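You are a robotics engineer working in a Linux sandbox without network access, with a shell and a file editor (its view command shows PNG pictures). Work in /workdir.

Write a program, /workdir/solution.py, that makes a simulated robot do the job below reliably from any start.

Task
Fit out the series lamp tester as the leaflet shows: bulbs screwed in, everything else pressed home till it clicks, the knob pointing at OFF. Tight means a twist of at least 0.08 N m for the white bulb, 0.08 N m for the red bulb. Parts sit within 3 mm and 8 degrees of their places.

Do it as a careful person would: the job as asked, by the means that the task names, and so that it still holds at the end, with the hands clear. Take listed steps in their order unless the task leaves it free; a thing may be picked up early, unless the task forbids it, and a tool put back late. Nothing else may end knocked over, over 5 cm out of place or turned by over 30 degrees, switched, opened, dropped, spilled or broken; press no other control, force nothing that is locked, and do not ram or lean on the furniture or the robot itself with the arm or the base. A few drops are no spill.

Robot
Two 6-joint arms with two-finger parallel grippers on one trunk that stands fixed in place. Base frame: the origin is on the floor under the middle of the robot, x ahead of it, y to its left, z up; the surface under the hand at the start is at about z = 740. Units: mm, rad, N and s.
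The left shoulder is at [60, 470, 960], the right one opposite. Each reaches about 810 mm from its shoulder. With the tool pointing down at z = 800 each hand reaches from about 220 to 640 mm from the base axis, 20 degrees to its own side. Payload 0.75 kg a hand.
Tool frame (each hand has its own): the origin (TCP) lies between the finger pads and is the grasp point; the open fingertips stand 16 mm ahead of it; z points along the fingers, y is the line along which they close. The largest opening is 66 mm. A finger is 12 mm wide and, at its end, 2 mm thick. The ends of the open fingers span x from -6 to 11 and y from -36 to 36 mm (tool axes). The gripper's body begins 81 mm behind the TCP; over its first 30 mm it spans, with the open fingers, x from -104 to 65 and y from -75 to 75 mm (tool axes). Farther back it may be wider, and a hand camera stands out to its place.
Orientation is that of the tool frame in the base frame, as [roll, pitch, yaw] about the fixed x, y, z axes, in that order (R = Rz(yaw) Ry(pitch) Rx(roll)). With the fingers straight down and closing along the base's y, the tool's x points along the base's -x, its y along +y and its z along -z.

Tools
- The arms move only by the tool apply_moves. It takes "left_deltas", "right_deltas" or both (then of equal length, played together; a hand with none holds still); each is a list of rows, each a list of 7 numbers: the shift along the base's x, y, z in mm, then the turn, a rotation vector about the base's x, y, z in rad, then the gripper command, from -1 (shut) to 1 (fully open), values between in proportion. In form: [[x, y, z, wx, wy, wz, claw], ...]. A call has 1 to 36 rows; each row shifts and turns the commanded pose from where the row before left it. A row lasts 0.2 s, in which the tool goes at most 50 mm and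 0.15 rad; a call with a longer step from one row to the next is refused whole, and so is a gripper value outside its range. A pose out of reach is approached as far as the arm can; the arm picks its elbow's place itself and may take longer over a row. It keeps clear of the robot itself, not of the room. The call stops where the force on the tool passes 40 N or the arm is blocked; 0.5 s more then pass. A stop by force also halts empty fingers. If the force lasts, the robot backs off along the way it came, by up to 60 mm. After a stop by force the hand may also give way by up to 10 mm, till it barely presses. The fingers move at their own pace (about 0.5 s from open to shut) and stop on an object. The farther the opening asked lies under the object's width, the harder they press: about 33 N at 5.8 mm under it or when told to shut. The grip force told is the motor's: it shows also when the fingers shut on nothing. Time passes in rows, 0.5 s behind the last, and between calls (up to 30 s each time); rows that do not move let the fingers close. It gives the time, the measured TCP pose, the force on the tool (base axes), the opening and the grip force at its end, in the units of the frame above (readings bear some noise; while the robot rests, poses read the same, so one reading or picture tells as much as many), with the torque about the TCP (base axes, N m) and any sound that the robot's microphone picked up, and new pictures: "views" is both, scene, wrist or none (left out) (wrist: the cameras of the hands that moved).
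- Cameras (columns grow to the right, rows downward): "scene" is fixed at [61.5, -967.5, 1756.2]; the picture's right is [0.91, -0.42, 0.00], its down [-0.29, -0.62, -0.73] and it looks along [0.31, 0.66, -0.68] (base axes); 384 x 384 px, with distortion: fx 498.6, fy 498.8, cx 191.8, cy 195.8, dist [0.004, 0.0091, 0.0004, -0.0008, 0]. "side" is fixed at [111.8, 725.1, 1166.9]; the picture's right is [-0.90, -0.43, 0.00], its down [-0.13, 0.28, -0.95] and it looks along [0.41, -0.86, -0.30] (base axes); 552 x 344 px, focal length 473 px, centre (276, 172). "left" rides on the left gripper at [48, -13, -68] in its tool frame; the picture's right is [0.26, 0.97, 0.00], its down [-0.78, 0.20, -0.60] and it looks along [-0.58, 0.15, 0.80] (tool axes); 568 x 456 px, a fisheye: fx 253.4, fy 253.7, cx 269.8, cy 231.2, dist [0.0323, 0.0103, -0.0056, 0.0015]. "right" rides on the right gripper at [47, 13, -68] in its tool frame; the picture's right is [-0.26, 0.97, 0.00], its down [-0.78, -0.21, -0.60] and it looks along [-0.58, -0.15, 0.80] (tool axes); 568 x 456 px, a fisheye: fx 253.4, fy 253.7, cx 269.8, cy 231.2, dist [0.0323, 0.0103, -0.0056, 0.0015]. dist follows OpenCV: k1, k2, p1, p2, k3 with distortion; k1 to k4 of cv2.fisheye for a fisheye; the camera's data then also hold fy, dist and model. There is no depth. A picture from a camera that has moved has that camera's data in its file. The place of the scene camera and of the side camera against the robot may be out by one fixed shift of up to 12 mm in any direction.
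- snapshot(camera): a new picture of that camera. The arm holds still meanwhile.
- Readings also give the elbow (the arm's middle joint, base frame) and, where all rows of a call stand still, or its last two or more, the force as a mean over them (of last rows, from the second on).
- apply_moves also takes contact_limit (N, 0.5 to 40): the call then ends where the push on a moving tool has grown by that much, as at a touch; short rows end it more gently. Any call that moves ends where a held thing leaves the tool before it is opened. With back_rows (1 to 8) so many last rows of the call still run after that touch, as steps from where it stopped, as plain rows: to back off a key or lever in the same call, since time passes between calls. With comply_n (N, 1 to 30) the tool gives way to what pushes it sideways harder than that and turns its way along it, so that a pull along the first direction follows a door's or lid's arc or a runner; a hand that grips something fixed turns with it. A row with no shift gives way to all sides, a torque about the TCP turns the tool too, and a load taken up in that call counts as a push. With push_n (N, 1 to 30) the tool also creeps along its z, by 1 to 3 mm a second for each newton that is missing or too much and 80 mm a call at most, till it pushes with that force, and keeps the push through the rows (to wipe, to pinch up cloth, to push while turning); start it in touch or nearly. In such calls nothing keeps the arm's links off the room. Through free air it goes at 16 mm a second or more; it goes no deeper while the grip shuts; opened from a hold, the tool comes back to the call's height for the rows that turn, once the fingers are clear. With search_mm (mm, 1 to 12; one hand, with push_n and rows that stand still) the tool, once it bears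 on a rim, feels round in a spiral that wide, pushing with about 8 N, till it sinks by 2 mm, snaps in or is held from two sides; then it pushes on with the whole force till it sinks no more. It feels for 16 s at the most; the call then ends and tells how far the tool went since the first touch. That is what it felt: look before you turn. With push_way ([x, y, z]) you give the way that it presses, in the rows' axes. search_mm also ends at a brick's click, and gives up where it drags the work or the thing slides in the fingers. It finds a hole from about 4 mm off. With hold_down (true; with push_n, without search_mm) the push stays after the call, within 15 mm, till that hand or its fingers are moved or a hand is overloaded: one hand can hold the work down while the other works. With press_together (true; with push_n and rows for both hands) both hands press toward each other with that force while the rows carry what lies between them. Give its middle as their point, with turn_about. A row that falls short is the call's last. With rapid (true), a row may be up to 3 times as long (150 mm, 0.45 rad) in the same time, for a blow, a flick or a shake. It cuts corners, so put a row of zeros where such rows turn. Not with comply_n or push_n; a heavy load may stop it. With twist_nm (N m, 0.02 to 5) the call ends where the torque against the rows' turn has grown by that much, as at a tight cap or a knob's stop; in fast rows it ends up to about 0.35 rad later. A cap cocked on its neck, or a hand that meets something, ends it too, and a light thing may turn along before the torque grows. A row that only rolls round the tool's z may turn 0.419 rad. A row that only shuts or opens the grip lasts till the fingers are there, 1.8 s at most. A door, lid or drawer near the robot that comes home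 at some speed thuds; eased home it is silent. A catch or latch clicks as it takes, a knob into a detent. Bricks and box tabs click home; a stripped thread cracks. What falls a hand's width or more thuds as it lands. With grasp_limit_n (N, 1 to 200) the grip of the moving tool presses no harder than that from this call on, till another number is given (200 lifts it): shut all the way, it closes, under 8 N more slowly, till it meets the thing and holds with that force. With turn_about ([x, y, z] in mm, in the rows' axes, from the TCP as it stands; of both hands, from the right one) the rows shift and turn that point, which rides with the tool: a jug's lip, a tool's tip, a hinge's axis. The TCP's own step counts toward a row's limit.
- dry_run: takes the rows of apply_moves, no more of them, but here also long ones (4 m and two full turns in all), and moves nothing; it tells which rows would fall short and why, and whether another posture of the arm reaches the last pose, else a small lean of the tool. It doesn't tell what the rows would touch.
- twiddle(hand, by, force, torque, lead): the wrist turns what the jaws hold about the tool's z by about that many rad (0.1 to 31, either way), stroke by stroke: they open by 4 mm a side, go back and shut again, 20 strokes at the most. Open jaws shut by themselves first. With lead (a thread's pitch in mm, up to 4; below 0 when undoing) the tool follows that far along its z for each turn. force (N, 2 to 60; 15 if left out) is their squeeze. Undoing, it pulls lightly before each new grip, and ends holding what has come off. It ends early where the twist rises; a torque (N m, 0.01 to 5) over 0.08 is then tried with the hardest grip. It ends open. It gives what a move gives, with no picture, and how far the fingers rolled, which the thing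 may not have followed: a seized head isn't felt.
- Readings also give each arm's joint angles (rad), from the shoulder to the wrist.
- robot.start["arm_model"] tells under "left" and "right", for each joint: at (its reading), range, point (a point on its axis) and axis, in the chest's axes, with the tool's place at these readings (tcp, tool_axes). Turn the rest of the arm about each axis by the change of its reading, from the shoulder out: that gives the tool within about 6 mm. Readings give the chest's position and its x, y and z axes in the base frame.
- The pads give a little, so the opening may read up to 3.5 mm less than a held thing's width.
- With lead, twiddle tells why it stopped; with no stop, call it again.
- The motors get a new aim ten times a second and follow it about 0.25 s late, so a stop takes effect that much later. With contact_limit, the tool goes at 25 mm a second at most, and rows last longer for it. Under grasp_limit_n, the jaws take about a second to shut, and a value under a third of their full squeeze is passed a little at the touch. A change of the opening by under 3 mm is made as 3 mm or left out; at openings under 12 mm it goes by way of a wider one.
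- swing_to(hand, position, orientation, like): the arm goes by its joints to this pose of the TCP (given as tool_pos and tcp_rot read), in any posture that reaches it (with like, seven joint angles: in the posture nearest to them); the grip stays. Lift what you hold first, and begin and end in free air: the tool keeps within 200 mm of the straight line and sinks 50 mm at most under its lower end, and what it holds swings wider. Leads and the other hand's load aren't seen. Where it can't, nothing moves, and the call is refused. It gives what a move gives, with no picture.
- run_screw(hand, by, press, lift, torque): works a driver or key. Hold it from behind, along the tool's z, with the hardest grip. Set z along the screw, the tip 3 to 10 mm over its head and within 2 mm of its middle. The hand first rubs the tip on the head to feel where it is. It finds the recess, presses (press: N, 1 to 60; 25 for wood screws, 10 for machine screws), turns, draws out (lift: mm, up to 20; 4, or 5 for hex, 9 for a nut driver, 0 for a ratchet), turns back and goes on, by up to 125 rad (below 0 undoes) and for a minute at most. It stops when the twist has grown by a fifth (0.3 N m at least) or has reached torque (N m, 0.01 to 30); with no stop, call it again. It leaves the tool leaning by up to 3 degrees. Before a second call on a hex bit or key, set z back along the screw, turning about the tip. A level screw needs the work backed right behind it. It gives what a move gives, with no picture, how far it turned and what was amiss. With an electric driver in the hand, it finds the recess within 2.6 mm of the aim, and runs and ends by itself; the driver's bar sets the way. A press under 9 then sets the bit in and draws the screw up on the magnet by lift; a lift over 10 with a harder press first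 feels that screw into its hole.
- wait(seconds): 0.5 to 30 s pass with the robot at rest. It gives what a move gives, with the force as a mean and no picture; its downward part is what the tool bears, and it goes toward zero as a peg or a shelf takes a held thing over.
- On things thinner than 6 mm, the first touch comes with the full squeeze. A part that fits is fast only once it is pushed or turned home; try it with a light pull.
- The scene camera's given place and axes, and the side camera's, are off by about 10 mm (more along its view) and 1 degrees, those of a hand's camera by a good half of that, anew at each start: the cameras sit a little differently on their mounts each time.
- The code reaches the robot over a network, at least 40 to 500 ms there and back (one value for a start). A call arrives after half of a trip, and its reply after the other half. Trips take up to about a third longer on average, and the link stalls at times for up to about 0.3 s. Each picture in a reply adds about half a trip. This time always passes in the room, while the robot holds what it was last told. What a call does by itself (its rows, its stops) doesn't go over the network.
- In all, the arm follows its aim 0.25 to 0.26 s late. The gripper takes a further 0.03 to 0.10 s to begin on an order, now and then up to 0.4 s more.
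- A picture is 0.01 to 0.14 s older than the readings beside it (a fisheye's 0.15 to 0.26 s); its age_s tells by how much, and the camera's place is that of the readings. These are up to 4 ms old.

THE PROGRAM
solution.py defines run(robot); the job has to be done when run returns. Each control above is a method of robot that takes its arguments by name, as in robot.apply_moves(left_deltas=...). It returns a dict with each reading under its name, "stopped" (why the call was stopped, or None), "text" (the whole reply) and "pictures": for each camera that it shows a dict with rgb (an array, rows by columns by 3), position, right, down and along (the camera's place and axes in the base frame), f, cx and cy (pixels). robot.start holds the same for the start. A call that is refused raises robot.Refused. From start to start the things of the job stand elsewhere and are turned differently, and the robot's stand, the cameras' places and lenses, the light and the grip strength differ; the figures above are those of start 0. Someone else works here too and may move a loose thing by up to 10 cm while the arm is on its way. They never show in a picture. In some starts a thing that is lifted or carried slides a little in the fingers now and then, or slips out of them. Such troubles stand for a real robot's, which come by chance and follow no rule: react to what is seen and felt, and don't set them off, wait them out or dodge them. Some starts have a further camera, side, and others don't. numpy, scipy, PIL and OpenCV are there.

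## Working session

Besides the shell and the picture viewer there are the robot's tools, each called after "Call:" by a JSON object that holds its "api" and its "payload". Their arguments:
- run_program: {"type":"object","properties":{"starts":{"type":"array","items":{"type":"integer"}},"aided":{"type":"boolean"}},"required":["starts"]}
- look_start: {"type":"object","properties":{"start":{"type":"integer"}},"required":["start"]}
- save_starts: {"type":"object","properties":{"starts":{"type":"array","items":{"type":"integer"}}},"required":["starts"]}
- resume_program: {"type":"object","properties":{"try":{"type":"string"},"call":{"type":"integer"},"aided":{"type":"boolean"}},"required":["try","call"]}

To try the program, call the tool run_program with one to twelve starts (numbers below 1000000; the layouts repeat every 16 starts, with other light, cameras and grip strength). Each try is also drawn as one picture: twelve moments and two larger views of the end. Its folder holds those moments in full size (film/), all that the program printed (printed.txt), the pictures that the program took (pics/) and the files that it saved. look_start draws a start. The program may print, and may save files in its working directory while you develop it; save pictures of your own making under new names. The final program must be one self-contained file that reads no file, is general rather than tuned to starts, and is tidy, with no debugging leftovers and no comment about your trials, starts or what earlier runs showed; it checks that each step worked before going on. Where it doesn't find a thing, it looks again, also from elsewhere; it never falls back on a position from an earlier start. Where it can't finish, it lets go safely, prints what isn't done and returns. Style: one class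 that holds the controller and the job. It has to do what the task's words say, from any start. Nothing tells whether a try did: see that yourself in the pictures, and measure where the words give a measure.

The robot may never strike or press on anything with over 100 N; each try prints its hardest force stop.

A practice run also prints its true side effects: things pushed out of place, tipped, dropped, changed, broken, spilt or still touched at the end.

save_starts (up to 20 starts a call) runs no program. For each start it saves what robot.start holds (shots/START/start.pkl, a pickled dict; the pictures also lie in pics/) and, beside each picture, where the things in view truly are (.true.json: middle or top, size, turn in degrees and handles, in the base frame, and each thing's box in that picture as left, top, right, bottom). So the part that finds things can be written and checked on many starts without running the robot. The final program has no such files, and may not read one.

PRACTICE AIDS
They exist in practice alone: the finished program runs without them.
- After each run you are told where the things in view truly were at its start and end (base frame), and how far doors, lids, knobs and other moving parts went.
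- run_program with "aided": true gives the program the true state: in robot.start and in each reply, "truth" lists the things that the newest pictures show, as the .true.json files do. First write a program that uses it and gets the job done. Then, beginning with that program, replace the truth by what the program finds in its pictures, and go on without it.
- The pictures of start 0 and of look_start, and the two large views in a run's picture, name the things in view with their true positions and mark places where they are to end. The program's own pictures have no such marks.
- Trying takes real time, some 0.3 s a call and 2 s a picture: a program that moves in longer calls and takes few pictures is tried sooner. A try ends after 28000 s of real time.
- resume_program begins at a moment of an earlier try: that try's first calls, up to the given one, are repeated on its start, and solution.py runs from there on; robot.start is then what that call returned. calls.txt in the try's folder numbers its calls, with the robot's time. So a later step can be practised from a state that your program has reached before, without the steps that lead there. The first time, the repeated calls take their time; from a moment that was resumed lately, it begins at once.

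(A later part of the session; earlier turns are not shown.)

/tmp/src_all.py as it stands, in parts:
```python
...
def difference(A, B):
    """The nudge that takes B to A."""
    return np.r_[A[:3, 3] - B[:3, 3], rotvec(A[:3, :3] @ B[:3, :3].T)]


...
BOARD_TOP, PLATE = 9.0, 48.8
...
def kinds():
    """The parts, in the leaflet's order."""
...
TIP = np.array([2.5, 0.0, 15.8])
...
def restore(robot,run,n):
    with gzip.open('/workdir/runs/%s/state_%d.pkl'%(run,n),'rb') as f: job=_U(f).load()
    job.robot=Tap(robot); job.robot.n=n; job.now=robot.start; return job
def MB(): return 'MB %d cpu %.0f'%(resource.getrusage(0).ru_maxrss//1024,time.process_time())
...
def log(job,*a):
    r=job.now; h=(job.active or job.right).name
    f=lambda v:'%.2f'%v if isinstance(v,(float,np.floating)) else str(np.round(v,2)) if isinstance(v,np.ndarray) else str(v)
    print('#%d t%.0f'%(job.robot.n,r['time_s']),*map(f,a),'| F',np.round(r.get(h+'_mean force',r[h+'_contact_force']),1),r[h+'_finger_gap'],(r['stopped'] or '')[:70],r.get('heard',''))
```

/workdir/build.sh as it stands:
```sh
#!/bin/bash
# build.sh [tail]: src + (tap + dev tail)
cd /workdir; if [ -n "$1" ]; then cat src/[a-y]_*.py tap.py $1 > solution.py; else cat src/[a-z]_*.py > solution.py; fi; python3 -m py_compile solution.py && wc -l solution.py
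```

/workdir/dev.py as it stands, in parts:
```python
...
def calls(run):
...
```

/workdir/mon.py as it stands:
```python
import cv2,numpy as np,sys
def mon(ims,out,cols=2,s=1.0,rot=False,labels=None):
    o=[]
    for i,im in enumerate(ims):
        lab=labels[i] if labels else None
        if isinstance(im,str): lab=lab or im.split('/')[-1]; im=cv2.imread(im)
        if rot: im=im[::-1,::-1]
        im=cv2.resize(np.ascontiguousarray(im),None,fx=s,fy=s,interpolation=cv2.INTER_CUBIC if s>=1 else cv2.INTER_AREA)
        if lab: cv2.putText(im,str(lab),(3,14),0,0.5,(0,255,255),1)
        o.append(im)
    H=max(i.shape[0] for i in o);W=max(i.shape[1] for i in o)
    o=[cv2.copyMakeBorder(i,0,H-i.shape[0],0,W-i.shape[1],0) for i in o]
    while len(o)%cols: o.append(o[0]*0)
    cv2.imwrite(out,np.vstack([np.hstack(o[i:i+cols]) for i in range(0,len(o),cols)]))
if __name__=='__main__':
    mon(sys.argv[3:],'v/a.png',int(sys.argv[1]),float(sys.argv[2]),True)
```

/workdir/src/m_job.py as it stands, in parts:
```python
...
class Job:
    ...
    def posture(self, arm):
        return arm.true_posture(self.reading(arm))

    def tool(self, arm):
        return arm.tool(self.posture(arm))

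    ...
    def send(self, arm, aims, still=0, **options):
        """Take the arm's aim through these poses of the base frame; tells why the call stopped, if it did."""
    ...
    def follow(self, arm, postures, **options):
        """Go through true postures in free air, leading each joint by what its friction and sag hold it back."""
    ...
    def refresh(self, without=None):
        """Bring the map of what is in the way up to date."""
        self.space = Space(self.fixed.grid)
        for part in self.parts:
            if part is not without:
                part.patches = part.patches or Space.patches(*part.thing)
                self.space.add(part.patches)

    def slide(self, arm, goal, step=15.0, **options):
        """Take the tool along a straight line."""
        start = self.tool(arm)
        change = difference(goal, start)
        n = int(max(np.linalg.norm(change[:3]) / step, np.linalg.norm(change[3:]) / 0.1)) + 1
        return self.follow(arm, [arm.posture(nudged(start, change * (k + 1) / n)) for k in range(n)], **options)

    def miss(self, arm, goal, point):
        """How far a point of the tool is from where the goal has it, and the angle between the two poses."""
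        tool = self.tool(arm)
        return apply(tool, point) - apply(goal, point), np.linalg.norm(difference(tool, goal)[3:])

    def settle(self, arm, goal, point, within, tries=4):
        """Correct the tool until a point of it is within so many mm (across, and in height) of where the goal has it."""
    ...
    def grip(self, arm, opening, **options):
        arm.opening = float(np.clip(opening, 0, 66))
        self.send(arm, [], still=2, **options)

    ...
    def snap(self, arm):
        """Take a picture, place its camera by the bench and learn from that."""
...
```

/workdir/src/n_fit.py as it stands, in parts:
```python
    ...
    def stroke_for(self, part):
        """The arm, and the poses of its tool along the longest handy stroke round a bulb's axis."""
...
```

Call:
{"api": "resume_program", "payload": {"try": "017_start0", "call": 221, "aided": true}}

```text
start 0: the program ran to its end; ended at 525 s after 65 calls; force stops 0; side effects: none; picture: runs/018_start0/film.png
truly, at the start (base frame, mm): white bulb middle [590.0, 219.0, 769.0], turned 25.0 degrees; red bulb middle [674.0, 241.0, 768.0], turned 176.0 degrees; china fuse carrier middle [670.0, -437.0, 757.0], turned -90.0 degrees; china fuse carrier middle [630.0, -365.0, 768.0], turned -90.0 degrees; yellow test capacitor middle [476.0, 186.0, 762.0], turned -76.0 degrees; blue test capacitor middle [415.0, 66.0, 760.0], turned 128.0 degrees; green test capacitor middle [389.0, 131.0, 757.0], turned 4.0 degrees; black shorting link middle [625.0, -310.0, 768.0], turned 12.0 degrees; black shorting link middle [444.0, -431.0, 753.0], turned -1.0 degrees; black shorting link middle [598.0, -407.0, 755.0], turned 175.0 degrees; regulator knob middle [501.0, -359.0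, 758.0], turned -144.0 degrees; orange neon lens middle [526.0, -438.0, 748.0], turned 96.0 degrees; series lamp tester middle [560.0, -65.0, 782.0], turned -90.0 degrees; tester job board middle [560.0, -65.0, 753.0], turned -90.0 degrees
truly, at the end (base frame, mm): white bulb middle [590.0, 219.0, 769.0], turned 26.0 degrees; red bulb middle [612.0, -25.0, 831.0], turned -147.0 degrees; china fuse carrier middle [670.0, -437.0, 757.0], turned -90.0 degrees; china fuse carrier middle [630.0, -365.0, 768.0], turned -90.0 degrees; yellow test capacitor middle [476.0, 186.0, 762.0], turned -76.0 degrees; blue test capacitor middle [414.0, 66.0, 759.0], turned 127.0 degrees; green test capacitor middle [389.0, 131.0, 757.0], turned 4.0 degrees; black shorting link middle [625.0, -310.0, 768.0], turned 12.0 degrees; black shorting link middle [443.0, -432.0, 753.0], turned 0.0 degrees; black shorting link middle [598.0, -407.0, 755.0], turned 175.0 degrees; regulator knob middle [501.0, -359.0, 758.0], turned -144.0 degrees; orange neon lens middle [526.0, -438.0, 748.0], turned 96.0 degrees; series lamp tester middle [560.0, -65.0, 782.0], turned -90.0 degrees; tester job board middle [560.0, -65.0, 753.0], turned -90.0 degrees; tester leaflet middle [836.0, 9.0, 873.0], turned -91.0 degrees
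.91 -33.93] [-1.16 -0.91 -0.74] [-0.23 -0.07 -0.06] | F [ 0.8  0.4 -0.1] 43.5 stopped in row 8 (right hand): the torque grew by the amount asked; th 
[([612.0, -25.0, 831.0], -150.0, 0), ([560.0, -65.0, 782.0], -90.0, 0)] [ 52.49  40.98 105.15] 0.58
#246 t458 gripped [0.43 2.37 0.08] 0.01 9.30 [-0.06  0.   -0.18] | F [-4.6 -1.9  1.8] 42.5  
#247 t459 turned [-0.5  -0.14 -3.67] [-0.19  0.86  0.31] [-0.13 -0.12 -0.22] | F [-5.3 -3.1 -0.1] 43.2 stopped in row 3 (right hand): the torque grew by the amount asked; th 
[([612.0, -25.0, 831.0], -146.0, 0), ([560.0, -65.0, 782.0], -90.0, 0)] [ 52.31  40.96 105.28] 0.62
#253 t469 gripped [-0.19  0.83 -0.42] 0.00 9.80 [-0.03 -0.04 -0.19] | F [-5.  -2.3  1.6] 42.8  
#254 t471 turned [-0.46 -0.33 -7.59] [-0.18  0.81 -0.22] [ 0.   -0.04 -0.18] | F [-0.5 -0.4 -3.3] 43.2 stopped in row 3 (right hand): the torque grew by the amount asked; th 
[([612.0, -25.0, 831.0], -148.0, 0), ([560.0, -65.0, 782.0], -90.0, 0)] [ 52.45  40.89 105.25] 0.61
#260 t481 gripped [-0.2   1.04  1.42] 0.01 8.90 [-0.04 -0.04 -0.12] | F [-5.4 -2.6  1.8] 42.8  
#261 t482 turned [-0.58 -0.06 -5.74] [-0.49  1.14  1.5 ] [-0.02 -0.04 -0.11] | F [-1.4  0.3 -2.1] 43.5 stopped in row 3 (right hand): the torque grew by the amount asked; th 
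[([612.0, -25.0, 831.0], -149.0, 0), ([560.0, -65.0, 782.0], -90.0, 0)] [ 52.45  40.88 105.43] 0.63
#267 t493 gripped [-0.04  1.32 -0.21] 0.01 9.00 [0.01 0.16 0.01] | F [-3.7 -2.3  2.5] 42.5  
#268 t494 turned [ 0.18 -0.4  -4.54] [-0.04  1.61 -0.17] [-0.01 -0.09 -0.2 ] | F [-2.5  0.6 -2.6] 42.8 stopped in row 3 (right hand): the torque grew by the amount asked; th 
[([612.0, -25.0, 831.0], -148.0, 0), ([560.0, -65.0, 782.0], -90.0, 0)] [ 52.41  41.05 105.12] 0.6
#274 t504 gripped [0.19 1.64 0.33] 0.00 7.90 [-0.04  0.12  0.11] | F [-2.7 -1.9  2.4] 42.8  
#275 t507 turned [  0.3    0.55 -33.58] [-0.38 -0.49 -0.11] [-0.27 -0.06 -0.08] | F [ 1.1  0.4 -0.4] 43.2 stopped in row 8 (right hand): the torque grew by the amount asked; th 
[([612.0, -25.0, 831.0], -148.0, 0), ([560.0, -65.0, 782.0], -90.0, 0)] [ 52.51  40.77 105.13] 0.59
#281 t517 gripped [ 0.19  1.81 -0.53] 0.01 8.50 [-0.06  0.07  0.15] | F [ 1.1 -0.2  3.8] 42.8  
#282 t518 turned [ -0.66  -0.16 -11.45] [-0.18  0.46 -0.38] [ 0.01 -0.04 -0.18] | F [-2.8 -1.8 -2.5] 43.5 stopped in row 4 (right hand): the torque grew by the amount asked; th 
[([612.0, -25.0, 831.0], -147.0, 0), ([560.0, -65.0, 782.0], -90.0, 0)] [ 52.39  41.06 105.16] 0.61
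checkpoint 286
MB 186 cpu 2
```

```bash
cd /workdir && head -12 runs/018_start0/printed.txt; python3 - <<'EOF'
from dev import *
c=calls('018_start0')
for e in c[1:25]:
    if e[0]=='apply_moves' and e[2]['stopped']: print(e[2]['text'][:1500]); print({k:v for k,v in e[2].items() if k not in('text','truth','pictures') and not k.startswith('left')})
print([t for t in c[-1][2]['truth'] if 'bulb' in t['name'] or 'tester' in t['name']])
EOF
```

```text
#225 t421 gripped [-0.97 -1.41 -5.03] 0.01 9.90 [-0.03  0.11  0.1 ] | F [-2.2 -2.1  2.7] 42.2  
#226 t425 turned [ -1.06  -0.35 -66.78] [-1.68 -0.83 -4.56] [0.24 0.03 0.06] | F [-6.  -6.7 -2.6] 42.2  
[([612.0, -25.0, 832.0], -66.0, 0), ([560.0, -65.0, 782.0], -90.0, 0)] [ 52.43  40.77 106.2 ] 0.6
#232 t434 gripped [0.24 0.77 0.11] 0.01 9.60 [-0.06 -0.09  0.1 ] | F [-2.6 -1.6  1.7] 42.8  
#233 t437 turned [  0.56   0.76 -66.75] [ 0.7  -0.79 -0.49] [0.22 0.05 0.11] | F [-2.7 -4.6 -0.1] 42.5  
[([612.0, -25.0, 832.0], -131.0, 0), ([560.0, -65.0, 782.0], -90.0, 0)] [ 52.46  40.93 105.38] 0.61
#239 t446 gripped [0.54 1.04 0.04] 0.01 7.80 [-0.05  0.1   0.08] | F [ 0.7 -0.4  3.2] 43.2  
#240 t448 turned [ -0.24   0.91 -33.93] [-1.16 -0.91 -0.74] [-0.23 -0.07 -0.06] | F [ 0.8  0.4 -0.1] 43.5 stopped in row 8 (right hand): the torque grew by the amount asked; th 
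[([612.0, -25.0, 831.0], -150.0, 0), ([560.0, -65.0, 782.0], -90.0, 0)] [ 52.49  40.98 105.15] 0.58
#246 t458 gripped [0.43 2.37 0.08] 0.01 9.30 [-0.06  0.   -0.18] | F [-4.6 -1.9  1.8] 42.5  
#247 t459 turned [-0.5  -0.14 -3.67] [-0.19  0.86  0.31] [-0.13 -0.12 -0.22] | F [-5.3 -3.1 -0.1] 43.2 stopped in row 3 (right hand): the torque grew by the amount asked; th 
[([612.0, -25.0, 831.0], -146.0, 0), ([560.0, -65.0, 782.0], -90.0, 0)] [ 52.31  40.96 105.28] 0.62
time_s: 448.4
left_tool_pos: [372.9, 475.5, 1185.3]
left_tcp_rot: [3.124, 0.41, 3.135]
left_contact_force: [-0.8, 0.5, -0.4]
left_ft_torque: [0.02, 0.0, -0.04]
left_finger_gap: 66.0
left_gripper_force: 0.2
left_joint angles: [-0.01, -0.351, 0.0, 1.56, -0.01, 1.524, -0.017]
left_elbow: [13.0, 469.2, 1262.1]
right_tool_pos: [609.2, -31.9, 858.0]
right_tcp_rot: [3.131, 0.859, -2.468]
right_contact_force: [0.8, 0.4, -0.1]
right_ft_torque: [-0.23, -0.07, -0.06]
right_finger_gap: 43.5
right_gripper_force: 7.5
right_joint angles: [0.668, 0.904, 0.0, 1.042, 0.042, 0.339, -0.044]
right_elbow: [273.9, -301.0, 1099.1]
right joints allow a turn about the tool's z of: [3.142, -2.967]
chest position: [0.1, 0.1, 960.2]
chest axes: [[1.0, 0.0, 0.0], [0.0, 1.0, 0.0], [0.0, 0.0, 1.0]]
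stopped in row 8 (right hand): the torque grew by the amount asked; the commanded pose is now the measured one
{'stopped': 'stopped in row 8 (right hand): the torque grew by the amount asked; the commanded pose is now the measured one', 'time_s': 448.4, 'right_tool_pos': [609.2, -31.9, 858.0], 'right_tcp_rot': [3.131, 0.859, -2.468], 'right_contact_force': [0.8, 0.4, -0.1], 'right_ft_torque': [-0.23, -0.07, -0.06], 'right_finger_gap': 43.5, 'right_gripper_force': 7.5, 'right_joint angles': [0.668, 0.904, 0.0, 1.042, 0.042, 0.339, -0.044], 'right_elbow': [273.9, -301.0, 1099.1], "right joints allow a turn about the tool's z of": [3.142, -2.967], 'chest position': [0.1, 0.1, 960.2], 'chest axes': [[1.0, 0.0, 0.0], [0.0, 1.0, 0.0], [0.0, 0.0, 1.0]], 'stopped in row 8 (right hand)': 'the torque grew by the amount asked; the commanded pose is now the measured one'}
[{'name': 'white bulb', 'centre': [590.0, 219.0, 769.0], 'size': [45.0, 45.0, 74.0], 'yaw': 26.0, 'tilt': 78, 'foot_top_z': [735.0, 802.0]}, {'name': 'red bulb', 'centre': [612.0, -25.0, 831.0], 'size': [45.0, 45.0, 74.0], 'yaw': -147.0, 'tilt': 0, 'foot_top_z': [794.0, 868.0]}, {'name': 'series lamp tester', 'centre': [560.0, -65.0, 782.0], 'size': [332.0, 212.0, 67.0], 'yaw': -90.0, 'tilt': 0, 'foot_top_z': [749.0, 816.0]}, {'name': 'tester job board', 'centre': [560.0, -65.0, 753.0], 'size': [720.0, 250.0, 27.0], 'yaw': -90.0, 'tilt': 0, 'foot_top_z': [740.0, 767.0]}, {'name': 'tester leaflet', 'centre': [836.0, 9.0, 873.0], 'size': [420.0, 193.0, 265.0], 'yaw': -91.0, 'tilt': 0, 'foot_top_z': [740.0, 1005.0]}]
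```

View /workdir/runs/018_start0/film.png

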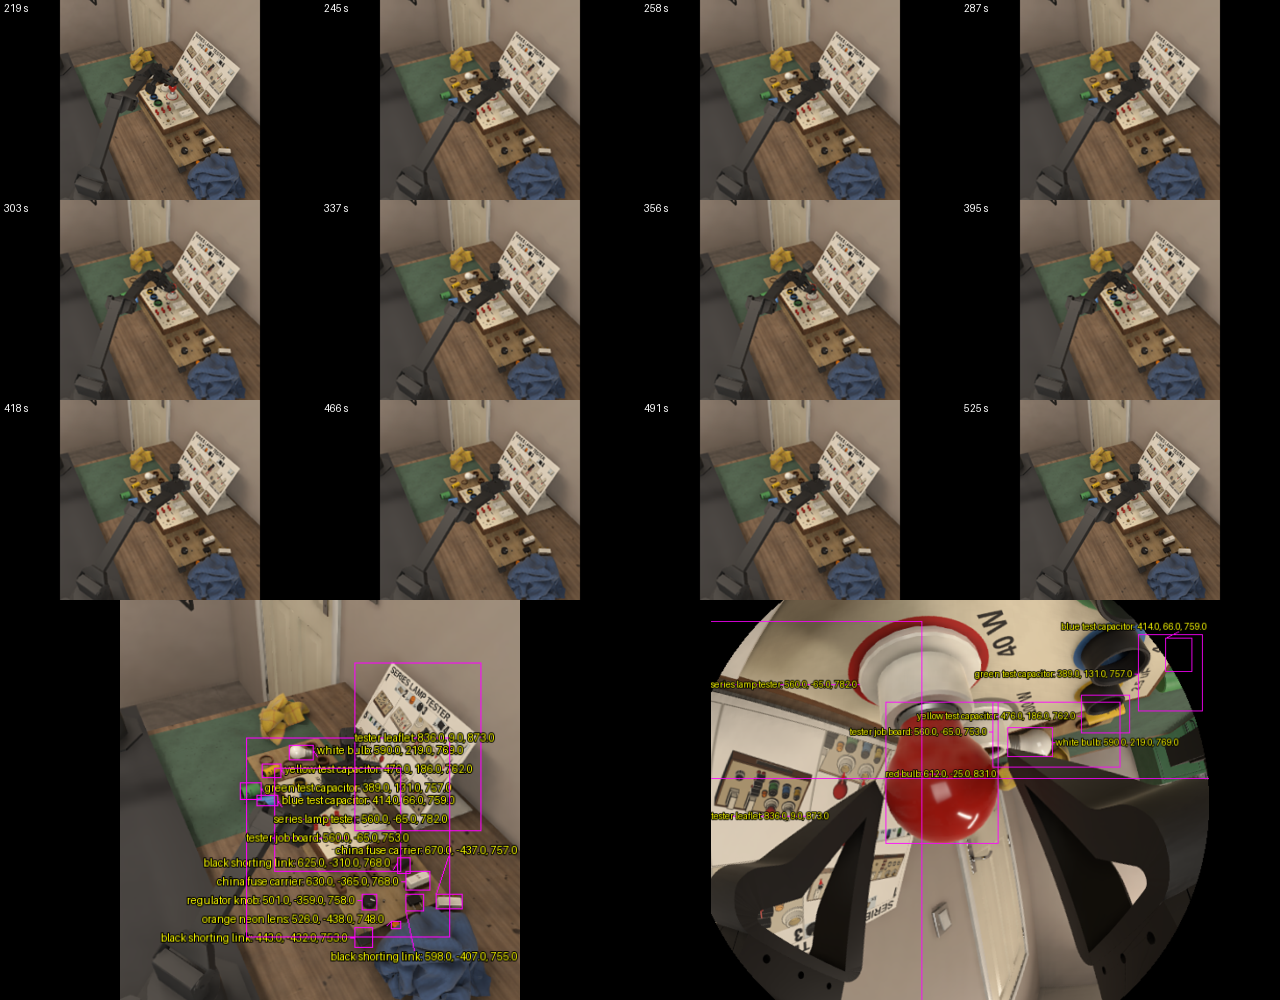

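```bash
cd /workdir && cat > exp13.py <<'EOF'
FORCES=(10,14,18,22,26,30,33,36)
def bt(job,name): return [(t['centre'],t['yaw'],t['tilt']) for t in job.robot.truth if t['name']==name or t['name']=='series lamp tester']
def run(robot):
    job=restore(robot,'018_start0',286); job.sounds=''; name='red bulb'
    kind=job.kinds[name]; socket=kind.sockets[0]
    part=[p for p in job.parts if p.kind is kind][0]
    arm,T=job.stroke_for(part); print(len(T))
    job.refresh()
    c=np.array([TIP[0],0,8.0]); dz=0
    job.slide(arm,T[4],still=2); job.grip(arm,0,grasp_limit_n=12); job.send(arm,[],still=4)
    job.follow(arm,arm.posture(T[3::-1]),still=2); job.grip(arm,58); job.snap(arm); print(bt(job,name))
    for f in (2,3,4,6,8,10,13,16,20,25,33):
        job.settle(arm,T[0],c,(1.5,1.5),2)
        job.grip(arm,0,grasp_limit_n=f); job.send(arm,[],still=4)
        log(job,'gripped',f,*job.miss(arm,T[0],c),job.now[arm.name+'_gripper_force'],np.array(job.now[arm.name+'_ft_torque']))
        t0=job.tool(arm)
        stop=job.follow(arm,arm.posture(T[1:7]),still=2)
        log(job,'turned',np.degrees(difference(job.tool(arm),t0)[3:]),job.miss(arm,T[6],c)[0],np.array(job.now[arm.name+'_ft_torque']))
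        job.snap(arm); print('   held',bt(job,name))
        job.grip(arm,58); log(job,'open',np.degrees(difference(job.tool(arm),t0)[3:]),job.miss(arm,T[6],c)[0],np.array(job.now[arm.name+'_ft_torque']))
        job.follow(arm,arm.posture(T[6::-2]),still=3)
        v=job.snap(arm)
        print('   free',bt(job,name))
    print(MB())
EOF
./build.sh exp13.py
```

```text
1880 solution.py
```

Call:
{"api": "resume_program", "payload": {"try": "018_start0", "call": 286, "aided": true}}

```text
start 0: the program ran to its end; ended at 646 s after 87 calls; force stops 0; side effects: none; picture: runs/019_start0/film.png
truly, at the start (base frame, mm): white bulb middle [590.0, 219.0, 769.0], turned 25.0 degrees; red bulb middle [674.0, 241.0, 768.0], turned 176.0 degrees; china fuse carrier middle [670.0, -437.0, 757.0], turned -90.0 degrees; china fuse carrier middle [630.0, -365.0, 768.0], turned -90.0 degrees; yellow test capacitor middle [476.0, 186.0, 762.0], turned -76.0 degrees; blue test capacitor middle [415.0, 66.0, 760.0], turned 128.0 degrees; green test capacitor middle [389.0, 131.0, 757.0], turned 4.0 degrees; black shorting link middle [625.0, -310.0, 768.0], turned 12.0 degrees; black shorting link middle [444.0, -431.0, 753.0], turned -1.0 degrees; black shorting link middle [598.0, -407.0, 755.0], turned 175.0 degrees; regulator knob middle [501.0, -359.0, 758.0], turned -144.0 degrees; orange neon lens middle [526.0, -438.0, 748.0], turned 96.0 degrees; series lamp tester middle [560.0, -65.0, 782.0], turned -90.0 degrees; tester job board middle [560.0, -65.0, 753.0], turned -90.0 degrees
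truly, at the end (base frame, mm): white bulb middle [590.0, 219.0, 769.0], turned 26.0 degrees; red bulb middle [603.0, -39.0, 831.0], turned -155.0 degrees; china fuse carrier middle [669.0, -438.0, 757.0], turned -90.0 degrees; china fuse carrier middle [630.0, -365.0, 768.0], turned -90.0 degrees; yellow test capacitor middle [476.0, 185.0, 762.0], turned -76.0 degrees; blue test capacitor middle [414.0, 66.0, 759.0], turned 126.0 degrees; green test capacitor middle [389.0, 131.0, 757.0], turned 4.0 degrees; black shorting link middle [625.0, -310.0, 768.0], turned 12.0 degrees; black shorting link middle [444.0, -431.0, 750.0], turned -1.0 degrees; black shorting link middle [597.0, -407.0, 755.0], turned 175.0 degrees; regulator knob middle [501.0, -359.0, 758.0], turned -144.0 degrees; orange neon lens middle [526.0, -438.0, 748.0], turned 96.0 degrees; series lamp tester middle [548.0, -75.0, 782.0], turned -94.0 degrees; tester job board middle [560.0, -65.0, 753.0], turned -90.0 degrees; tester leaflet middle [836.0, 9.0, 873.0], turned -91.0 degrees
-0.22 -1.53] [-0.06  0.04  0.01] | F [ 6.2  4.7 -1.6] 58.1  
   free [([612.0, -25.0, 831.0], -151.0, 0), ([560.0, -65.0, 782.0], -90.0, 0)]
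#339 t601 gripped 13 [0.22 1.83 0.99] 0.01 13.30 [-0.1  -0.04  0.19] | F [-0.3  0.3  1.1] 42.5  
#340 t603 turned [ -0.24   0.63 -36.63] [-0.33 -0.62  0.13] [0.27 0.07 0.22] | F [ 6.7  4.7 -3.2] 43.2  
   held [([612.0, -25.0, 831.0], -151.0, 0), ([560.0, -65.0, 782.0], -90.0, 0)]
#342 t604 open [ -0.24   0.6  -36.61] [-0.57 -0.9  -0.26] [-0.07  0.04  0.03] | F [ 5.9  4.9 -1.8] 58.1  
   free [([612.0, -25.0, 831.0], -151.0, 0), ([560.0, -65.0, 782.0], -90.0, 0)]
#346 t610 gripped 16 [-0.05  0.76  0.26] 0.01 13.40 [0.02 0.02 0.02] | F [-3.8 -2.8  2.7] 42.5  
#347 t612 turned [ -0.08   0.4  -36.75] [0.64 0.21 0.07] [ 0.23 -0.05  0.4 ] | F [ 8.5  5.9 -3.5] 42.8  
   held [([611.0, -26.0, 831.0], -151.0, 0), ([559.0, -65.0, 782.0], -90.0, 0)]
#349 t614 open [ -0.18   0.45 -36.73] [ 0.14  0.23 -0.91] [-0.08 -0.01  0.01] | F [ 6.4  5.1 -2.7] 57.8  
   free [([611.0, -26.0, 831.0], -151.0, 0), ([559.0, -65.0, 782.0], -90.0, 0)]
#353 t620 gripped 20 [-0.47 -0.22  0.7 ] 0.01 17.80 [ 0.01  0.03 -0.06] | F [-7.2 -4.   2.1] 42.2  
#354 t622 turned [ -0.07  -1.08 -35.9 ] [1.31 0.45 0.28] [0.22 0.1  0.51] | F [10.4  7.1 -4.5] 42.5  
   held [([611.0, -26.0, 831.0], -151.0, 0), ([559.0, -66.0, 782.0], -90.0, 0)]
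#356 t623 open [ -0.56  -0.83 -36.3 ] [ 1.02 -1.02 -0.85] [-0.04  0.04  0.  ] | F [ 4.3  2.8 -2.5] 58.5  
   free [([611.0, -26.0, 831.0], -151.0, 0), ([559.0, -66.0, 782.0], -90.0, 0)]
#360 t629 gripped 25 [-0.41  0.97  1.05] 0.01 22.40 [-0.05 -0.14 -0.06] | F [-7.  -3.9  1. ] 42.2  
#361 t631 turned [  0.58  -0.1  -36.74] [ 4.65 -1.43  2.1 ] [ 0.3  -0.03  0.52] | F [13.2  8.7 -4.5] 40.1  
   held [([605.0, -35.0, 831.0], -154.0, 0), ([552.0, -72.0, 782.0], -93.0, 0)]
#363 t633 open [  0.33   0.34 -36.89] [ 2.6  -1.61  0.08] [ 0.04 -0.05  0.02] | F [ 7.6  5.2 -2.6] 58.1  
   free [([605.0, -35.0, 831.0], -154.0, 0), ([552.0, -72.0, 782.0], -93.0, 0)]
#368 t640 gripped 33 [-1.83  1.72 -1.76] 0.00 33.20 [-0.08  0.13  0.07] | F [1.6 0.3 5.6] 40.5  
#369 t642 turned [ -0.7   -0.47 -36.68] [ 3.52 -3.96 -1.61] [0.34 0.16 0.74] | F [10.6  6.3 -5.4] 38.8  
   held [([603.0, -39.0, 831.0], -155.0, 0), ([548.0, -75.0, 782.0], -94.0, 0)]
#371 t644 open [ -0.84  -0.39 -36.88] [ 2.07 -3.46 -1.57] [ 0.04 -0.05  0.03] | F [ 6.3  4.4 -3.3] 57.8  
   free [([603.0, -39.0, 831.0], -155.0, 0), ([548.0, -75.0, 782.0], -94.0, 0)]
MB 157 cpu 3
```

```bash
cd /workdir && cat $(ls -dt runs/* | head -1)/printed.txt
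```

```text
12
[([612.0, -25.0, 832.0], -124.0, 0), ([560.0, -65.0, 782.0], -90.0, 0)]
#294 t538 gripped 2 [0.57 1.58 2.89] 0.01 2.90 [-0.03  0.01  0.07] | F [-3.9 -2.5  1.8] 43.2  
#295 t540 turned [ -0.03   0.23 -36.74] [1.17 0.6  1.73] [-0.01  0.02  0.01] | F [ 7.   5.3 -0.1] 43.9  
   held [([612.0, -25.0, 831.0], -151.0, 0), ([560.0, -65.0, 782.0], -90.0, 0)]
#297 t542 open [ -0.04   0.25 -36.61] [0.79 0.46 1.16] [-0.1   0.06  0.01] | F [ 6.   4.9 -1.6] 57.8  
   free [([612.0, -25.0, 831.0], -151.0, 0), ([560.0, -65.0, 782.0], -90.0, 0)]
#302 t549 gripped 3 [-0.3   0.27 -1.55] 0.01 2.90 [ 0.   -0.1  -0.02] | F [-7.3 -4.   1.2] 42.8  
#303 t551 turned [  0.53  -0.07 -36.55] [ 0.22 -0.03 -2.36] [ 0.07 -0.04  0.07] | F [6.7 5.2 0.1] 43.5  
   held [([612.0, -25.0, 831.0], -151.0, 0), ([560.0, -65.0, 782.0], -90.0, 0)]
#305 t553 open [  0.25   0.11 -36.7 ] [ 0.03 -0.67 -2.7 ] [-0.08  0.04  0.03] | F [ 4.   3.1 -2.4] 57.5  
   free [([612.0, -25.0, 831.0], -151.0, 0), ([560.0, -65.0, 782.0], -90.0, 0)]
#311 t562 gripped 4 [0.2  1.76 2.13] 0.01 4.60 [0.08 0.05 0.11] | F [ 8.5  4.4 -0. ] 42.8  
#312 t564 turned [ -0.76   0.2  -35.27] [ 0.23 -0.17  1.97] [ 0.03  0.09 -0.04] | F [ 7.5  5.3 -0.1] 43.9  
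   held [([612.0, -25.0, 831.0], -151.0, 0), ([560.0, -65.0, 782.0], -90.0, 0)]
#314 t565 open [ -0.84   0.26 -35.22] [-0.07 -0.53  1.48] [ 0.03 -0.06  0.07] | F [ 5.3  3.5 -2.4] 57.8  
   free [([612.0, -25.0, 831.0], -151.0, 0), ([560.0, -65.0, 782.0], -90.0, 0)]
#318 t572 gripped 6 [-0.02  1.04  0.31] 0.00 7.30 [-0.02 -0.02 -0.08] | F [-5.2 -2.5  1.9] 42.8  
#319 t574 turned [  0.09   0.17 -36.28] [ 0.12 -0.23 -0.09] [0.14 0.02 0.04] | F [ 5.8  3.6 -0.1] 43.5  
   held [([612.0, -25.0, 831.0], -151.0, 0), ([560.0, -65.0, 782.0], -90.0, 0)]
#321 t575 open [  0.09   0.17 -36.28] [ 0.15 -0.37  0.06] [ 0.04 -0.07  0.03] | F [ 5.2  3.6 -2.4] 58.5  
   free [([612.0, -25.0, 831.0], -151.0, 0), ([560.0, -65.0, 782.0], -90.0, 0)]
#325 t582 gripped 8 [-0.32 -0.44  1.05] 0.00 6.90 [-0.02 -0.01 -0.17] | F [-4.4 -1.9  1.4] 42.8  
#326 t584 turned [  0.22   0.29 -35.77] [ 0.76  0.37 -0.14] [0.09 0.11 0.1 ] | F [7.3 4.8 0.2] 43.2  
   held [([612.0, -25.0, 831.0], -151.0, 0), ([560.0, -65.0, 782.0], -90.0, 0)]
#328 t585 open [  0.18   0.36 -35.83] [-0.35 -0.07 -2.21] [-0.08  0.05  0.  ] | F [ 6.8  4.8 -2. ] 58.1  
   free [([612.0, -25.0, 831.0], -151.0, 0), ([560.0, -65.0, 782.0], -90.0, 0)]
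#332 t592 gripped 10 [-0.31  0.17  1.32] 0.00 8.90 [-0.03  0.   -0.16] | F [-4.9 -2.2  1.5] 42.5  
#333 t594 turned [  0.21  -0.19 -36.11] [0.92 0.76 0.81] [0.04 0.16 0.1 ] | F [ 6.   4.  -0.1] 43.2  
   held [([612.0, -25.0, 831.0], -151.0, 0), ([560.0, -65.0, 782.0], -90.0, 0)]
#335 t595 open [  0.01  -0.06 -36.22] [ 0.17 -0.22 -1.53] [-0.06  0.04  0.01] | F [ 6.2  4.7 -1.6] 58.1  
   free [([612.0, -25.0, 831.0], -151.0, 0), ([560.0, -65.0, 782.0], -90.0, 0)]
#339 t601 gripped 13 [0.22 1.83 0.99] 0.01 13.30 [-0.1  -0.04  0.19] | F [-0.3  0.3  1.1] 42.5  
#340 t603 turned [ -0.24   0.63 -36.63] [-0.33 -0.62  0.13] [0.27 0.07 0.22] | F [ 6.7  4.7 -3.2] 43.2  
   held [([612.0, -25.0, 831.0], -151.0, 0), ([560.0, -65.0, 782.0], -90.0, 0)]
#342 t604 open [ -0.24   0.6  -36.61] [-0.57 -0.9  -0.26] [-0.07  0.04  0.03] | F [ 5.9  4.9 -1.8] 58.1  
   free [([612.0, -25.0, 831.0], -151.0, 0), ([560.0, -65.0, 782.0], -90.0, 0)]
#346 t610 gripped 16 [-0.05  0.76  0.26] 0.01 13.40 [0.02 0.02 0.02] | F [-3.8 -2.8  2.7] 42.5  
#347 t612 turned [ -0.08   0.4  -36.75] [0.64 0.21 0.07] [ 0.23 -0.05  0.4 ] | F [ 8.5  5.9 -3.5] 42.8  
   held [([611.0, -26.0, 831.0], -151.0, 0), ([559.0, -65.0, 782.0], -90.0, 0)]
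#349 t614 open [ -0.18   0.45 -36.73] [ 0.14  0.23 -0.91] [-0.08 -0.01  0.01] | F [ 6.4  5.1 -2.7] 57.8  
   free [([611.0, -26.0, 831.0], -151.0, 0), ([559.0, -65.0, 782.0], -90.0, 0)]
#353 t620 gripped 20 [-0.47 -0.22  0.7 ] 0.01 17.80 [ 0.01  0.03 -0.06] | F [-7.2 -4.   2.1] 42.2  
#354 t622 turned [ -0.07  -1.08 -35.9 ] [1.31 0.45 0.28] [0.22 0.1  0.51] | F [10.4  7.1 -4.5] 42.5  
   held [([611.0, -26.0, 831.0], -151.0, 0), ([559.0, -66.0, 782.0], -90.0, 0)]
#356 t623 open [ -0.56  -0.83 -36.3 ] [ 1.02 -1.02 -0.85] [-0.04  0.04  0.  ] | F [ 4.3  2.8 -2.5] 58.5  
   free [([611.0, -26.0, 831.0], -151.0, 0), ([559.0, -66.0, 782.0], -90.0, 0)]
#360 t629 gripped 25 [-0.41  0.97  1.05] 0.01 22.40 [-0.05 -0.14 -0.06] | F [-7.  -3.9  1. ] 42.2  
#361 t631 turned [  0.58  -0.1  -36.74] [ 4.65 -1.43  2.1 ] [ 0.3  -0.03  0.52] | F [13.2  8.7 -4.5] 40.1  
   held [([605.0, -35.0, 831.0], -154.0, 0), ([552.0, -72.0, 782.0], -93.0, 0)]
#363 t633 open [  0.33   0.34 -36.89] [ 2.6  -1.61  0.08] [ 0.04 -0.05  0.02] | F [ 7.6  5.2 -2.6] 58.1  
   free [([605.0, -35.0, 831.0], -154.0, 0), ([552.0, -72.0, 782.0], -93.0, 0)]
#368 t640 gripped 33 [-1.83  1.72 -1.76] 0.00 33.20 [-0.08  0.13  0.07] | F [1.6 0.3 5.6] 40.5  
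#369 t642 turned [ -0.7   -0.47 -36.68] [ 3.52 -3.96 -1.61] [0.34 0.16 0.74] | F [10.6  6.3 -5.4] 38.8  
   held [([603.0, -39.0, 831.0], -155.0, 0), ([548.0, -75.0, 782.0], -94.0, 0)]
#371 t644 open [ -0.84  -0.39 -36.88] [ 2.07 -3.46 -1.57] [ 0.04 -0.05  0.03] | F [ 6.3  4.4 -3.3] 57.8  
   free [([603.0, -39.0, 831.0], -155.0, 0), ([548.0, -75.0, 782.0], -94.0, 0)]
MB 157 cpu 3
```

```bash
cd /workdir
cat runs/015_start0/printed.txt | cut -c1-170 | head -120
```

```text
== lens
True
right 18 [ 0.35 -0.35 -0.87 -2.71  2.71 14.64] True
#75 t138 before the grip [-0.03  0.02  0.12  0.    0.01 -0.  ] 0.67 | F [ 4.3  1.2 -2.1] 30.6  
#78 t142 at the grip [0.43 1.38 0.27] 0.00 | F [ 4.1  1.6 -2.4] 30.6  
#79 t143 gap 16.70 18 | F [ 4.3  1.4 -0.4] 16.7  
#81 t145 in hand [-0.23  0.99 -1.22 -0.   -0.01  0.  ] 0.76 0.63 | F [ 4.4  2.  -2.3] 16.7  
#83 t150 in hand [-0.19 -0.16  0.46 -0.    0.01  0.  ] 0.54 0.49 | F [-5.5 -4.8  0.4] 16.7  
#85 t152 in hand [-0.05 -0.02  0.16 -0.   -0.    0.  ] 0.62 0.44 | F [-0.6 -1.   1.8] 16.7  
#86 t153 touch [ 4.34  0.11 10.35] | F [-1.  -1.1  6.8] 16.7  
#87 t161 wiggled [4.14 0.98 9.99] | F [-0.6  0.1  5.8] 16.7  
#88 t169 wiggled [1.04 0.27 3.74] | F [-2.4 -2.8  1.7] 16.7  
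#89 t171 push 7 3 [0.35 0.07 2.84] 0.01 | F [-5.9 -5.   9.1] 16.7  
#90 t172 push 10 4.10 [0.45 0.06 2.75] 0.01 | F [-3.2 -2.  10.3] 16.7  
#91 t174 push 14 6.80 [0.6  0.12 2.53] 0.01 | F [-3.2 -1.  14.4] 16.7  
#92 t175 eased [1.32 0.32 2.99] | F [-0.4  0.   1.4] 16.7  
#94 t178 press with right [ 0.3   0.17 -0.94] 0.01 [ 0.69  0.97  0.82 -0.06  1.    0.19] | F [ 1.8  1.3 -2.4] 41.8  
#101 t186 tip on [0.99 0.06 2.19] 0.00 | F [ 1.3 -0.6  2.5] 0.0  
#102 t188 push 10 6 [ 0.85 -0.03  1.39] 0.01 | F [-1.5 -1.5  9.9] 0.0  
#103 t190 push 14 10.60 [ 1.27 -0.28  0.17] 0.01 | F [ 1.8  0.5 14.7] 0.0  snap
clicked True
[('orange neon lens', [564.0, -68.0, 801.0], -170.0, 0), ('series lamp tester', [560.0, -65.0, 782.0], -90.0, 0)]
== knob
True
right 31 [-0.   -0.   -1.    2.17 -1.25 13.  ] True
#113 t207 before the grip [ 0.28  0.42  0.02  0.   -0.01 -0.01] 0.51 | F [-0.1 -0.4  1.3] 43.9  
#115 t211 at the grip [0.21 0.31 0.03] 0.00 | F [ 0.8 -0.1  1.4] 43.9  
#116 t212 gap 30.90 31 | F [ 0.6 -0.3  2.5] 30.9  
#118 t214 in hand [-1.14 -0.19  1.59 -0.03  0.04  0.02] 0.38 0.59 | F [ 0.   0.2 -2.4] 30.9  
#120 t217 in hand [ 0.24 -0.34 -0.08  0.    0.02 -0.  ] 0.44 0.52 | F [-4.6 -3.1  0.1] 30.9  
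#122 t219 in hand [-0.07 -0.04  0.07 -0.    0.03 -0.  ] 0.46 0.49 | F [0.8 0.1 1.4] 30.9  
#124 t222 touch [ 1.13  2.06 12.14] | F [0.  0.2 3.8] 30.9  
#125 t230 wiggled [ 0.91  0.16 10.38] | F [ 0.2 -0.6  3.7] 30.9  
#126 t237 wiggled [ 0.47 -0.5   8.19] | F [-0.1 -0.2  0.2] 30.9  
#127 t239 push 7 3 [-0.2  -0.17  0.86] 0.01 | F [-2.4 -1.7  3.7] 30.9  
#128 t240 push 10 8.80 [-0.22  0.09  0.34] 0.01 | F [-1.3 -1.3  9.4] 30.9  
#129 t242 push 14 13.30 [-0.3   0.04 -0.25] 0.01 | F [-0.9 -0.8 14.2] 30.9  
#130 t243 eased [ 0.46 -0.56  0.86] | F [-0.4 -0.4  1.2] 30.9  
#132 t246 press with right [ 0.  0. -1.] 0.00 [0.57 0.75 1.2  0.   1.19 0.57] | F [ 0.8  0.3 -1.9] 54.7  
#136 t251 tip on [0.4  0.8  2.15] 0.00 | F [-0.4 -0.6  1. ] 0.0  
#137 t253 push 10 6 [0.92 0.95 1.32] 0.01 | F [ 1.3  0.8 10.6] 0.0  
#138 t254 push 14 8.90 [0.92 0.95 1.22] 0.01 | F [ 1.5  0.9 12.8] 0.0  
#139 t256 push 18 13.70 [0.59 0.71 0.14] 0.00 | F [ 0.4  0.3 16.2] 0.0  snap
clicked True
[('regulator knob', [505.0, -183.0, 802.0], -88.0, 0), ('orange neon lens', [564.0, -68.0, 801.0], -170.0, 0), ('series lamp tester', [560.0, -65.0, 782.0], -90.0, 0)]
== link
True
right 33 [-1.   0.  -0.  14.  -0.   6.5] True
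#149 t271 before the grip [-0.08 -0.16 -0.14 -0.   -0.    0.01] 0.50 | F [-5.8 -0.8  0.4] 46.2  
#153 t277 at the grip [ 0.91 -0.83 -0.32] 0.01 | F [ 6.8  0.6 -2.1] 46.2  
#154 t278 gap 32.00 33 | F [ 6.9  0.6 -0.4] 32.0  
#156 t280 in hand [-1.7  -1.11 -0.19 -0.02  0.03 -0.01] 0.53 0.36 | F [ 0.6  0.  -2.6] 32.0  
#159 t289 in hand [ 0.04 -0.14  0.21 -0.    0.   -0.  ] 0.40 0.39 | F [0.  0.4 1.7] 32.0  
#161 t291 in hand [ 0.06  0.18 -0.07 -0.   -0.    0.  ] 0.39 0.40 | F [-2.  -2.5  2.5] 32.0  
#163 t294 touch [-0.11 -0.65 13.52] | F [-3.9 -4.9  5.9] 32.0  
#164 t302 wiggled [-1.3  -0.5   7.58] | F [-0.3 -0.8  1.2] 32.0  
#165 t303 push 7 3 [0.77 0.24 4.92] 0.01 | F [-4.5 -6.  10.6] 32.0  
#166 t305 push 10 4 [0.81 0.22 4.75] 0.01 | F [-3.4 -4.5 10.6] 32.0  
#167 t307 push 14 7.80 [0.8  0.28 4.44] 0.01 | F [-1.7 -2.7 12.6] 32.0  
#168 t308 eased [-0.6  -0.43  4.64] | F [-0.9 -2.1  2. ] 32.0  
#170 t310 press with right [ 0.  0. -1.] 0.00 [0.67 0.95 0.75 0.   1.43 0.67] | F [ 1.5  2.4 -3.7] 56.8  
#174 t319 tip on [-0.63  1.24  1.14] 0.00 | F [1.9 1.2 6.4] 0.0  
#175 t321 push 10 6 [-0.97  0.74  1.04] 0.00 | F [-3.6 -2.3  7.6] 0.0  
#176 t322 push 14 12.80 [-0.43  0.75 -0.27] 0.00 | F [ 0.9  1.3 16.4] 0.0  snap
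clicked True
[('black shorting link', [513.0, -110.0, 810.0], 89.0, 0), ('regulator knob', [505.0, -183.0, 802.0], -88.0, 0), ('orange neon lens', [564.0, -68.0, 801.0], -170.0, 0), (
== fuse
True
right 22 [ 0.26 -0.   -0.97  0.6   0.   12.41] True
#186 t342 before the grip [ 0.09  0.19 -0.28 -0.    0.01 -0.  ] 0.91 | F [-2.9 -0.6  0.9] 35.0  
#190 t348 at the grip [ 0.23 -0.87  0.74] 0.00 | F [0.2 0.1 1.3] 35.0  
#191 t349 gap 20.70 22 | F [0.8 0.6 4.4] 20.7  
#193 t351 in hand [-0.09 -1.1  -0.24  0.01  0.    0.  ] 0.79 0.54 | F [ 0.6  0.6 -2.9] 20.7  
#195 t354 in hand [-0.   -0.13  0.29  0.01 -0.   -0.  ] 0.39 0.59 | F [-6.7 -4.1 -0.7] 20.7  
#197 t356 in hand [-0.03 -0.03  0.06  0.    0.   -0.  ] 0.43 0.59 | F [-0.2  0.1  0.6] 20.7  
#200 t360 touch [-0.44 -0.05  9.97] | F [1.1 0.3 3.3] 20.7  
#201 t368 wiggled [-0.69 -0.3   6.89] | F [-3.5 -1.9 -0.9] 20.7  
#202 t369 push 7 3 [1.64 0.11 4.52] 0.01 | F [ 0.9  0.8 11.6] 20.7  
#203 t371 push 10 4 [1.54 0.15 4.52] 0.01 | F [0.1 0.4 9.9] 20.7  
#204 t372 push 14 7.70 [1.57 0.06 4.34] 0.01 | F [-2.9 -1.6 11.6] 20.7  
#205 t374 eased [ 0.85 -0.25  4.62] | F [5. 3. 3.] 20.7  
#207 t376 press with right [ 0.34  0.   -0.94] 0.01 [ 0.54  0.87  0.94 -0.21  1.03  0.62] | F [ 0.8  0.7 -3. ] 45.9  
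#211 t380 tip on [1.22 1.25 4.09] 0.01 | F [-5.8 -2.6  3.3] 0.0  
#212 t382 push 10 6 [1.28 2.32 3.86] 0.01 | F [-3.6 -1.7  9.4] 0.0  
#213 t384 push 14 10.50 [1.51 2.96 3.13] 0.01 | F [-2.9 -1.3 14.4] 0.0  
#214 t385 push 18 14.60 [ 1.64  1.81 -0.7 ] 0.01 | F [ 0.2 -0.2 15.4] 0.0  snap
clicked True
[('china fuse carrier', [611.0, -179.0, 810.0], -90.0, 0), ('black shorting link', [513.0, -110.0, 810.0], 89.0, 0), ('regulator knob', [505.0, -183.0, 802.0], -88.0, 0),
== green capacitor
True
left 35 [-0.68  0.18 -0.71  6.49 -1.74  3.18] True
#225 t410 before the grip [-0.06  0.07  0.04 -0.    0.01 -0.  ] 0.24 | F [ 0.3 -0.   1. ] 47.6  
#227 t413 at the grip [-0.09 -0.71  0.44] 0.00 | F [-1.   2.2  2.4] 47.6  
#228 t414 gap 33.30 35 | F [-1.   2.   1.6] 33.3  
#230 t416 in hand [-0.59 -0.65  1.49 -0.01  0.01 -0.01] 0.24 0.47 | F [ 1.2 -2.4 -3.2] 33.3  
#232 t422 in hand [ 0.49  0.    0.22 -0.01  0.03 -0.01] 0.24 0.45 | F [-3.5  2.8  0.5] 33.3  
#234 t424 in hand [ 0.28 -0.13 -0.05 -0.    0.02 -0.  ] 0.28 0.38 | F [ 0.2 -0.1  0.9] 33.3  
#235 t426 touch [ 1.07  0.56 12.1 ] | F [-4.4  4.4  3.9] 33.3  
#236 t434 wiggled [-0.55 -2.97  9.86] | F [-0.1 -1.   1.9] 33.3  
#237 t435 push 7 3 [ 0.36 -0.16  4.31] 0.00 | F [-5.7  5.7  8. ] 33.3  
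#238 t437 push 10 4.60 [ 0.44 -0.21  4.12] 0.00 | F [-4.5  5.7  9.4] 33.3  
#239 t438 push 14 9.00 [ 0.26 -0.02  2.49] 0.01 | F [-4.2  4.6 13.8] 33.3  
#240 t440 eased [-0.7  -3.29  2.56] | F [-2.6  3.7 -0.4] 33.3  
#242 t442 press with left [ 0.31 -0.53 -0.79] 0.03 [ 0.81  0.93  0.89  0.23  0.68 -0.39] | F [ 1.6 -0.1 -2.7] 59.2  
#247 t453 tip on [2.19 0.46 6.31] 0.01 | F [-3.2  3.8  4.9] 0.0  
#248 t455 push 10 6 [2.49 0.37 6.11] 0.01 | F [-1.9  2.5 11.2] 0.0  
#249 t456 push 14 8.70 [2.85 0.52 6.11] 0.01 | F [-2.7  4.1 14.9] 0.0  
#250 t458 push 18 11.40 [3.18 0.54 6.01] 0.01 | F [-1.4  1.9 17. ] 0.0  
#251 t460 push 22 16.30 [3.33 0.66 5.99] 0.01 | F [-4.2  4.7 20.7] 0.0  
#252 t461 push 26 21.00 [3.74 0.54 5.9 ] 0.01 | F [ 1.  -0.2 26. ] 0.0  
#253 t463 push 30 24.80 [3.97 0.75 5.9 ] 0.01 | F [-1.1  1.8 28.7] 0.0  
#254 t464 push 33 28.10 [4.26 1.06 5.69] 0.01 | F [ 0.5  0.2 31.9] 0.0  
#255 t466 push 36 31.80 [4.86 1.79 5.07] 0.01 | F [ 2.  -0.5 36. ] 0.0  
clicked True
[('china fuse carrier', [611.0, -180.0, 810.0], -90.0, 0), ('green test capacitor', [515.0, -45.0, 815.0], 99.0, 0), ('black shorting link', [513.0, -110.0, 810.0], 89.0,
== yellow capacitor
True
left 25 [ 0.18  0.68 -0.71 -2.65 -9.9  22.72] True
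#267 t489 before the grip [-0.25  0.04  0.33 -0.    0.   -0.  ] 0.26 | F [0.1 0.2 1.1] 38.1  
#269 t492 at the grip [ 0.27 -0.81 -0.02] 0.01 | F [-1.8  2.1  1.8] 38.1  
```

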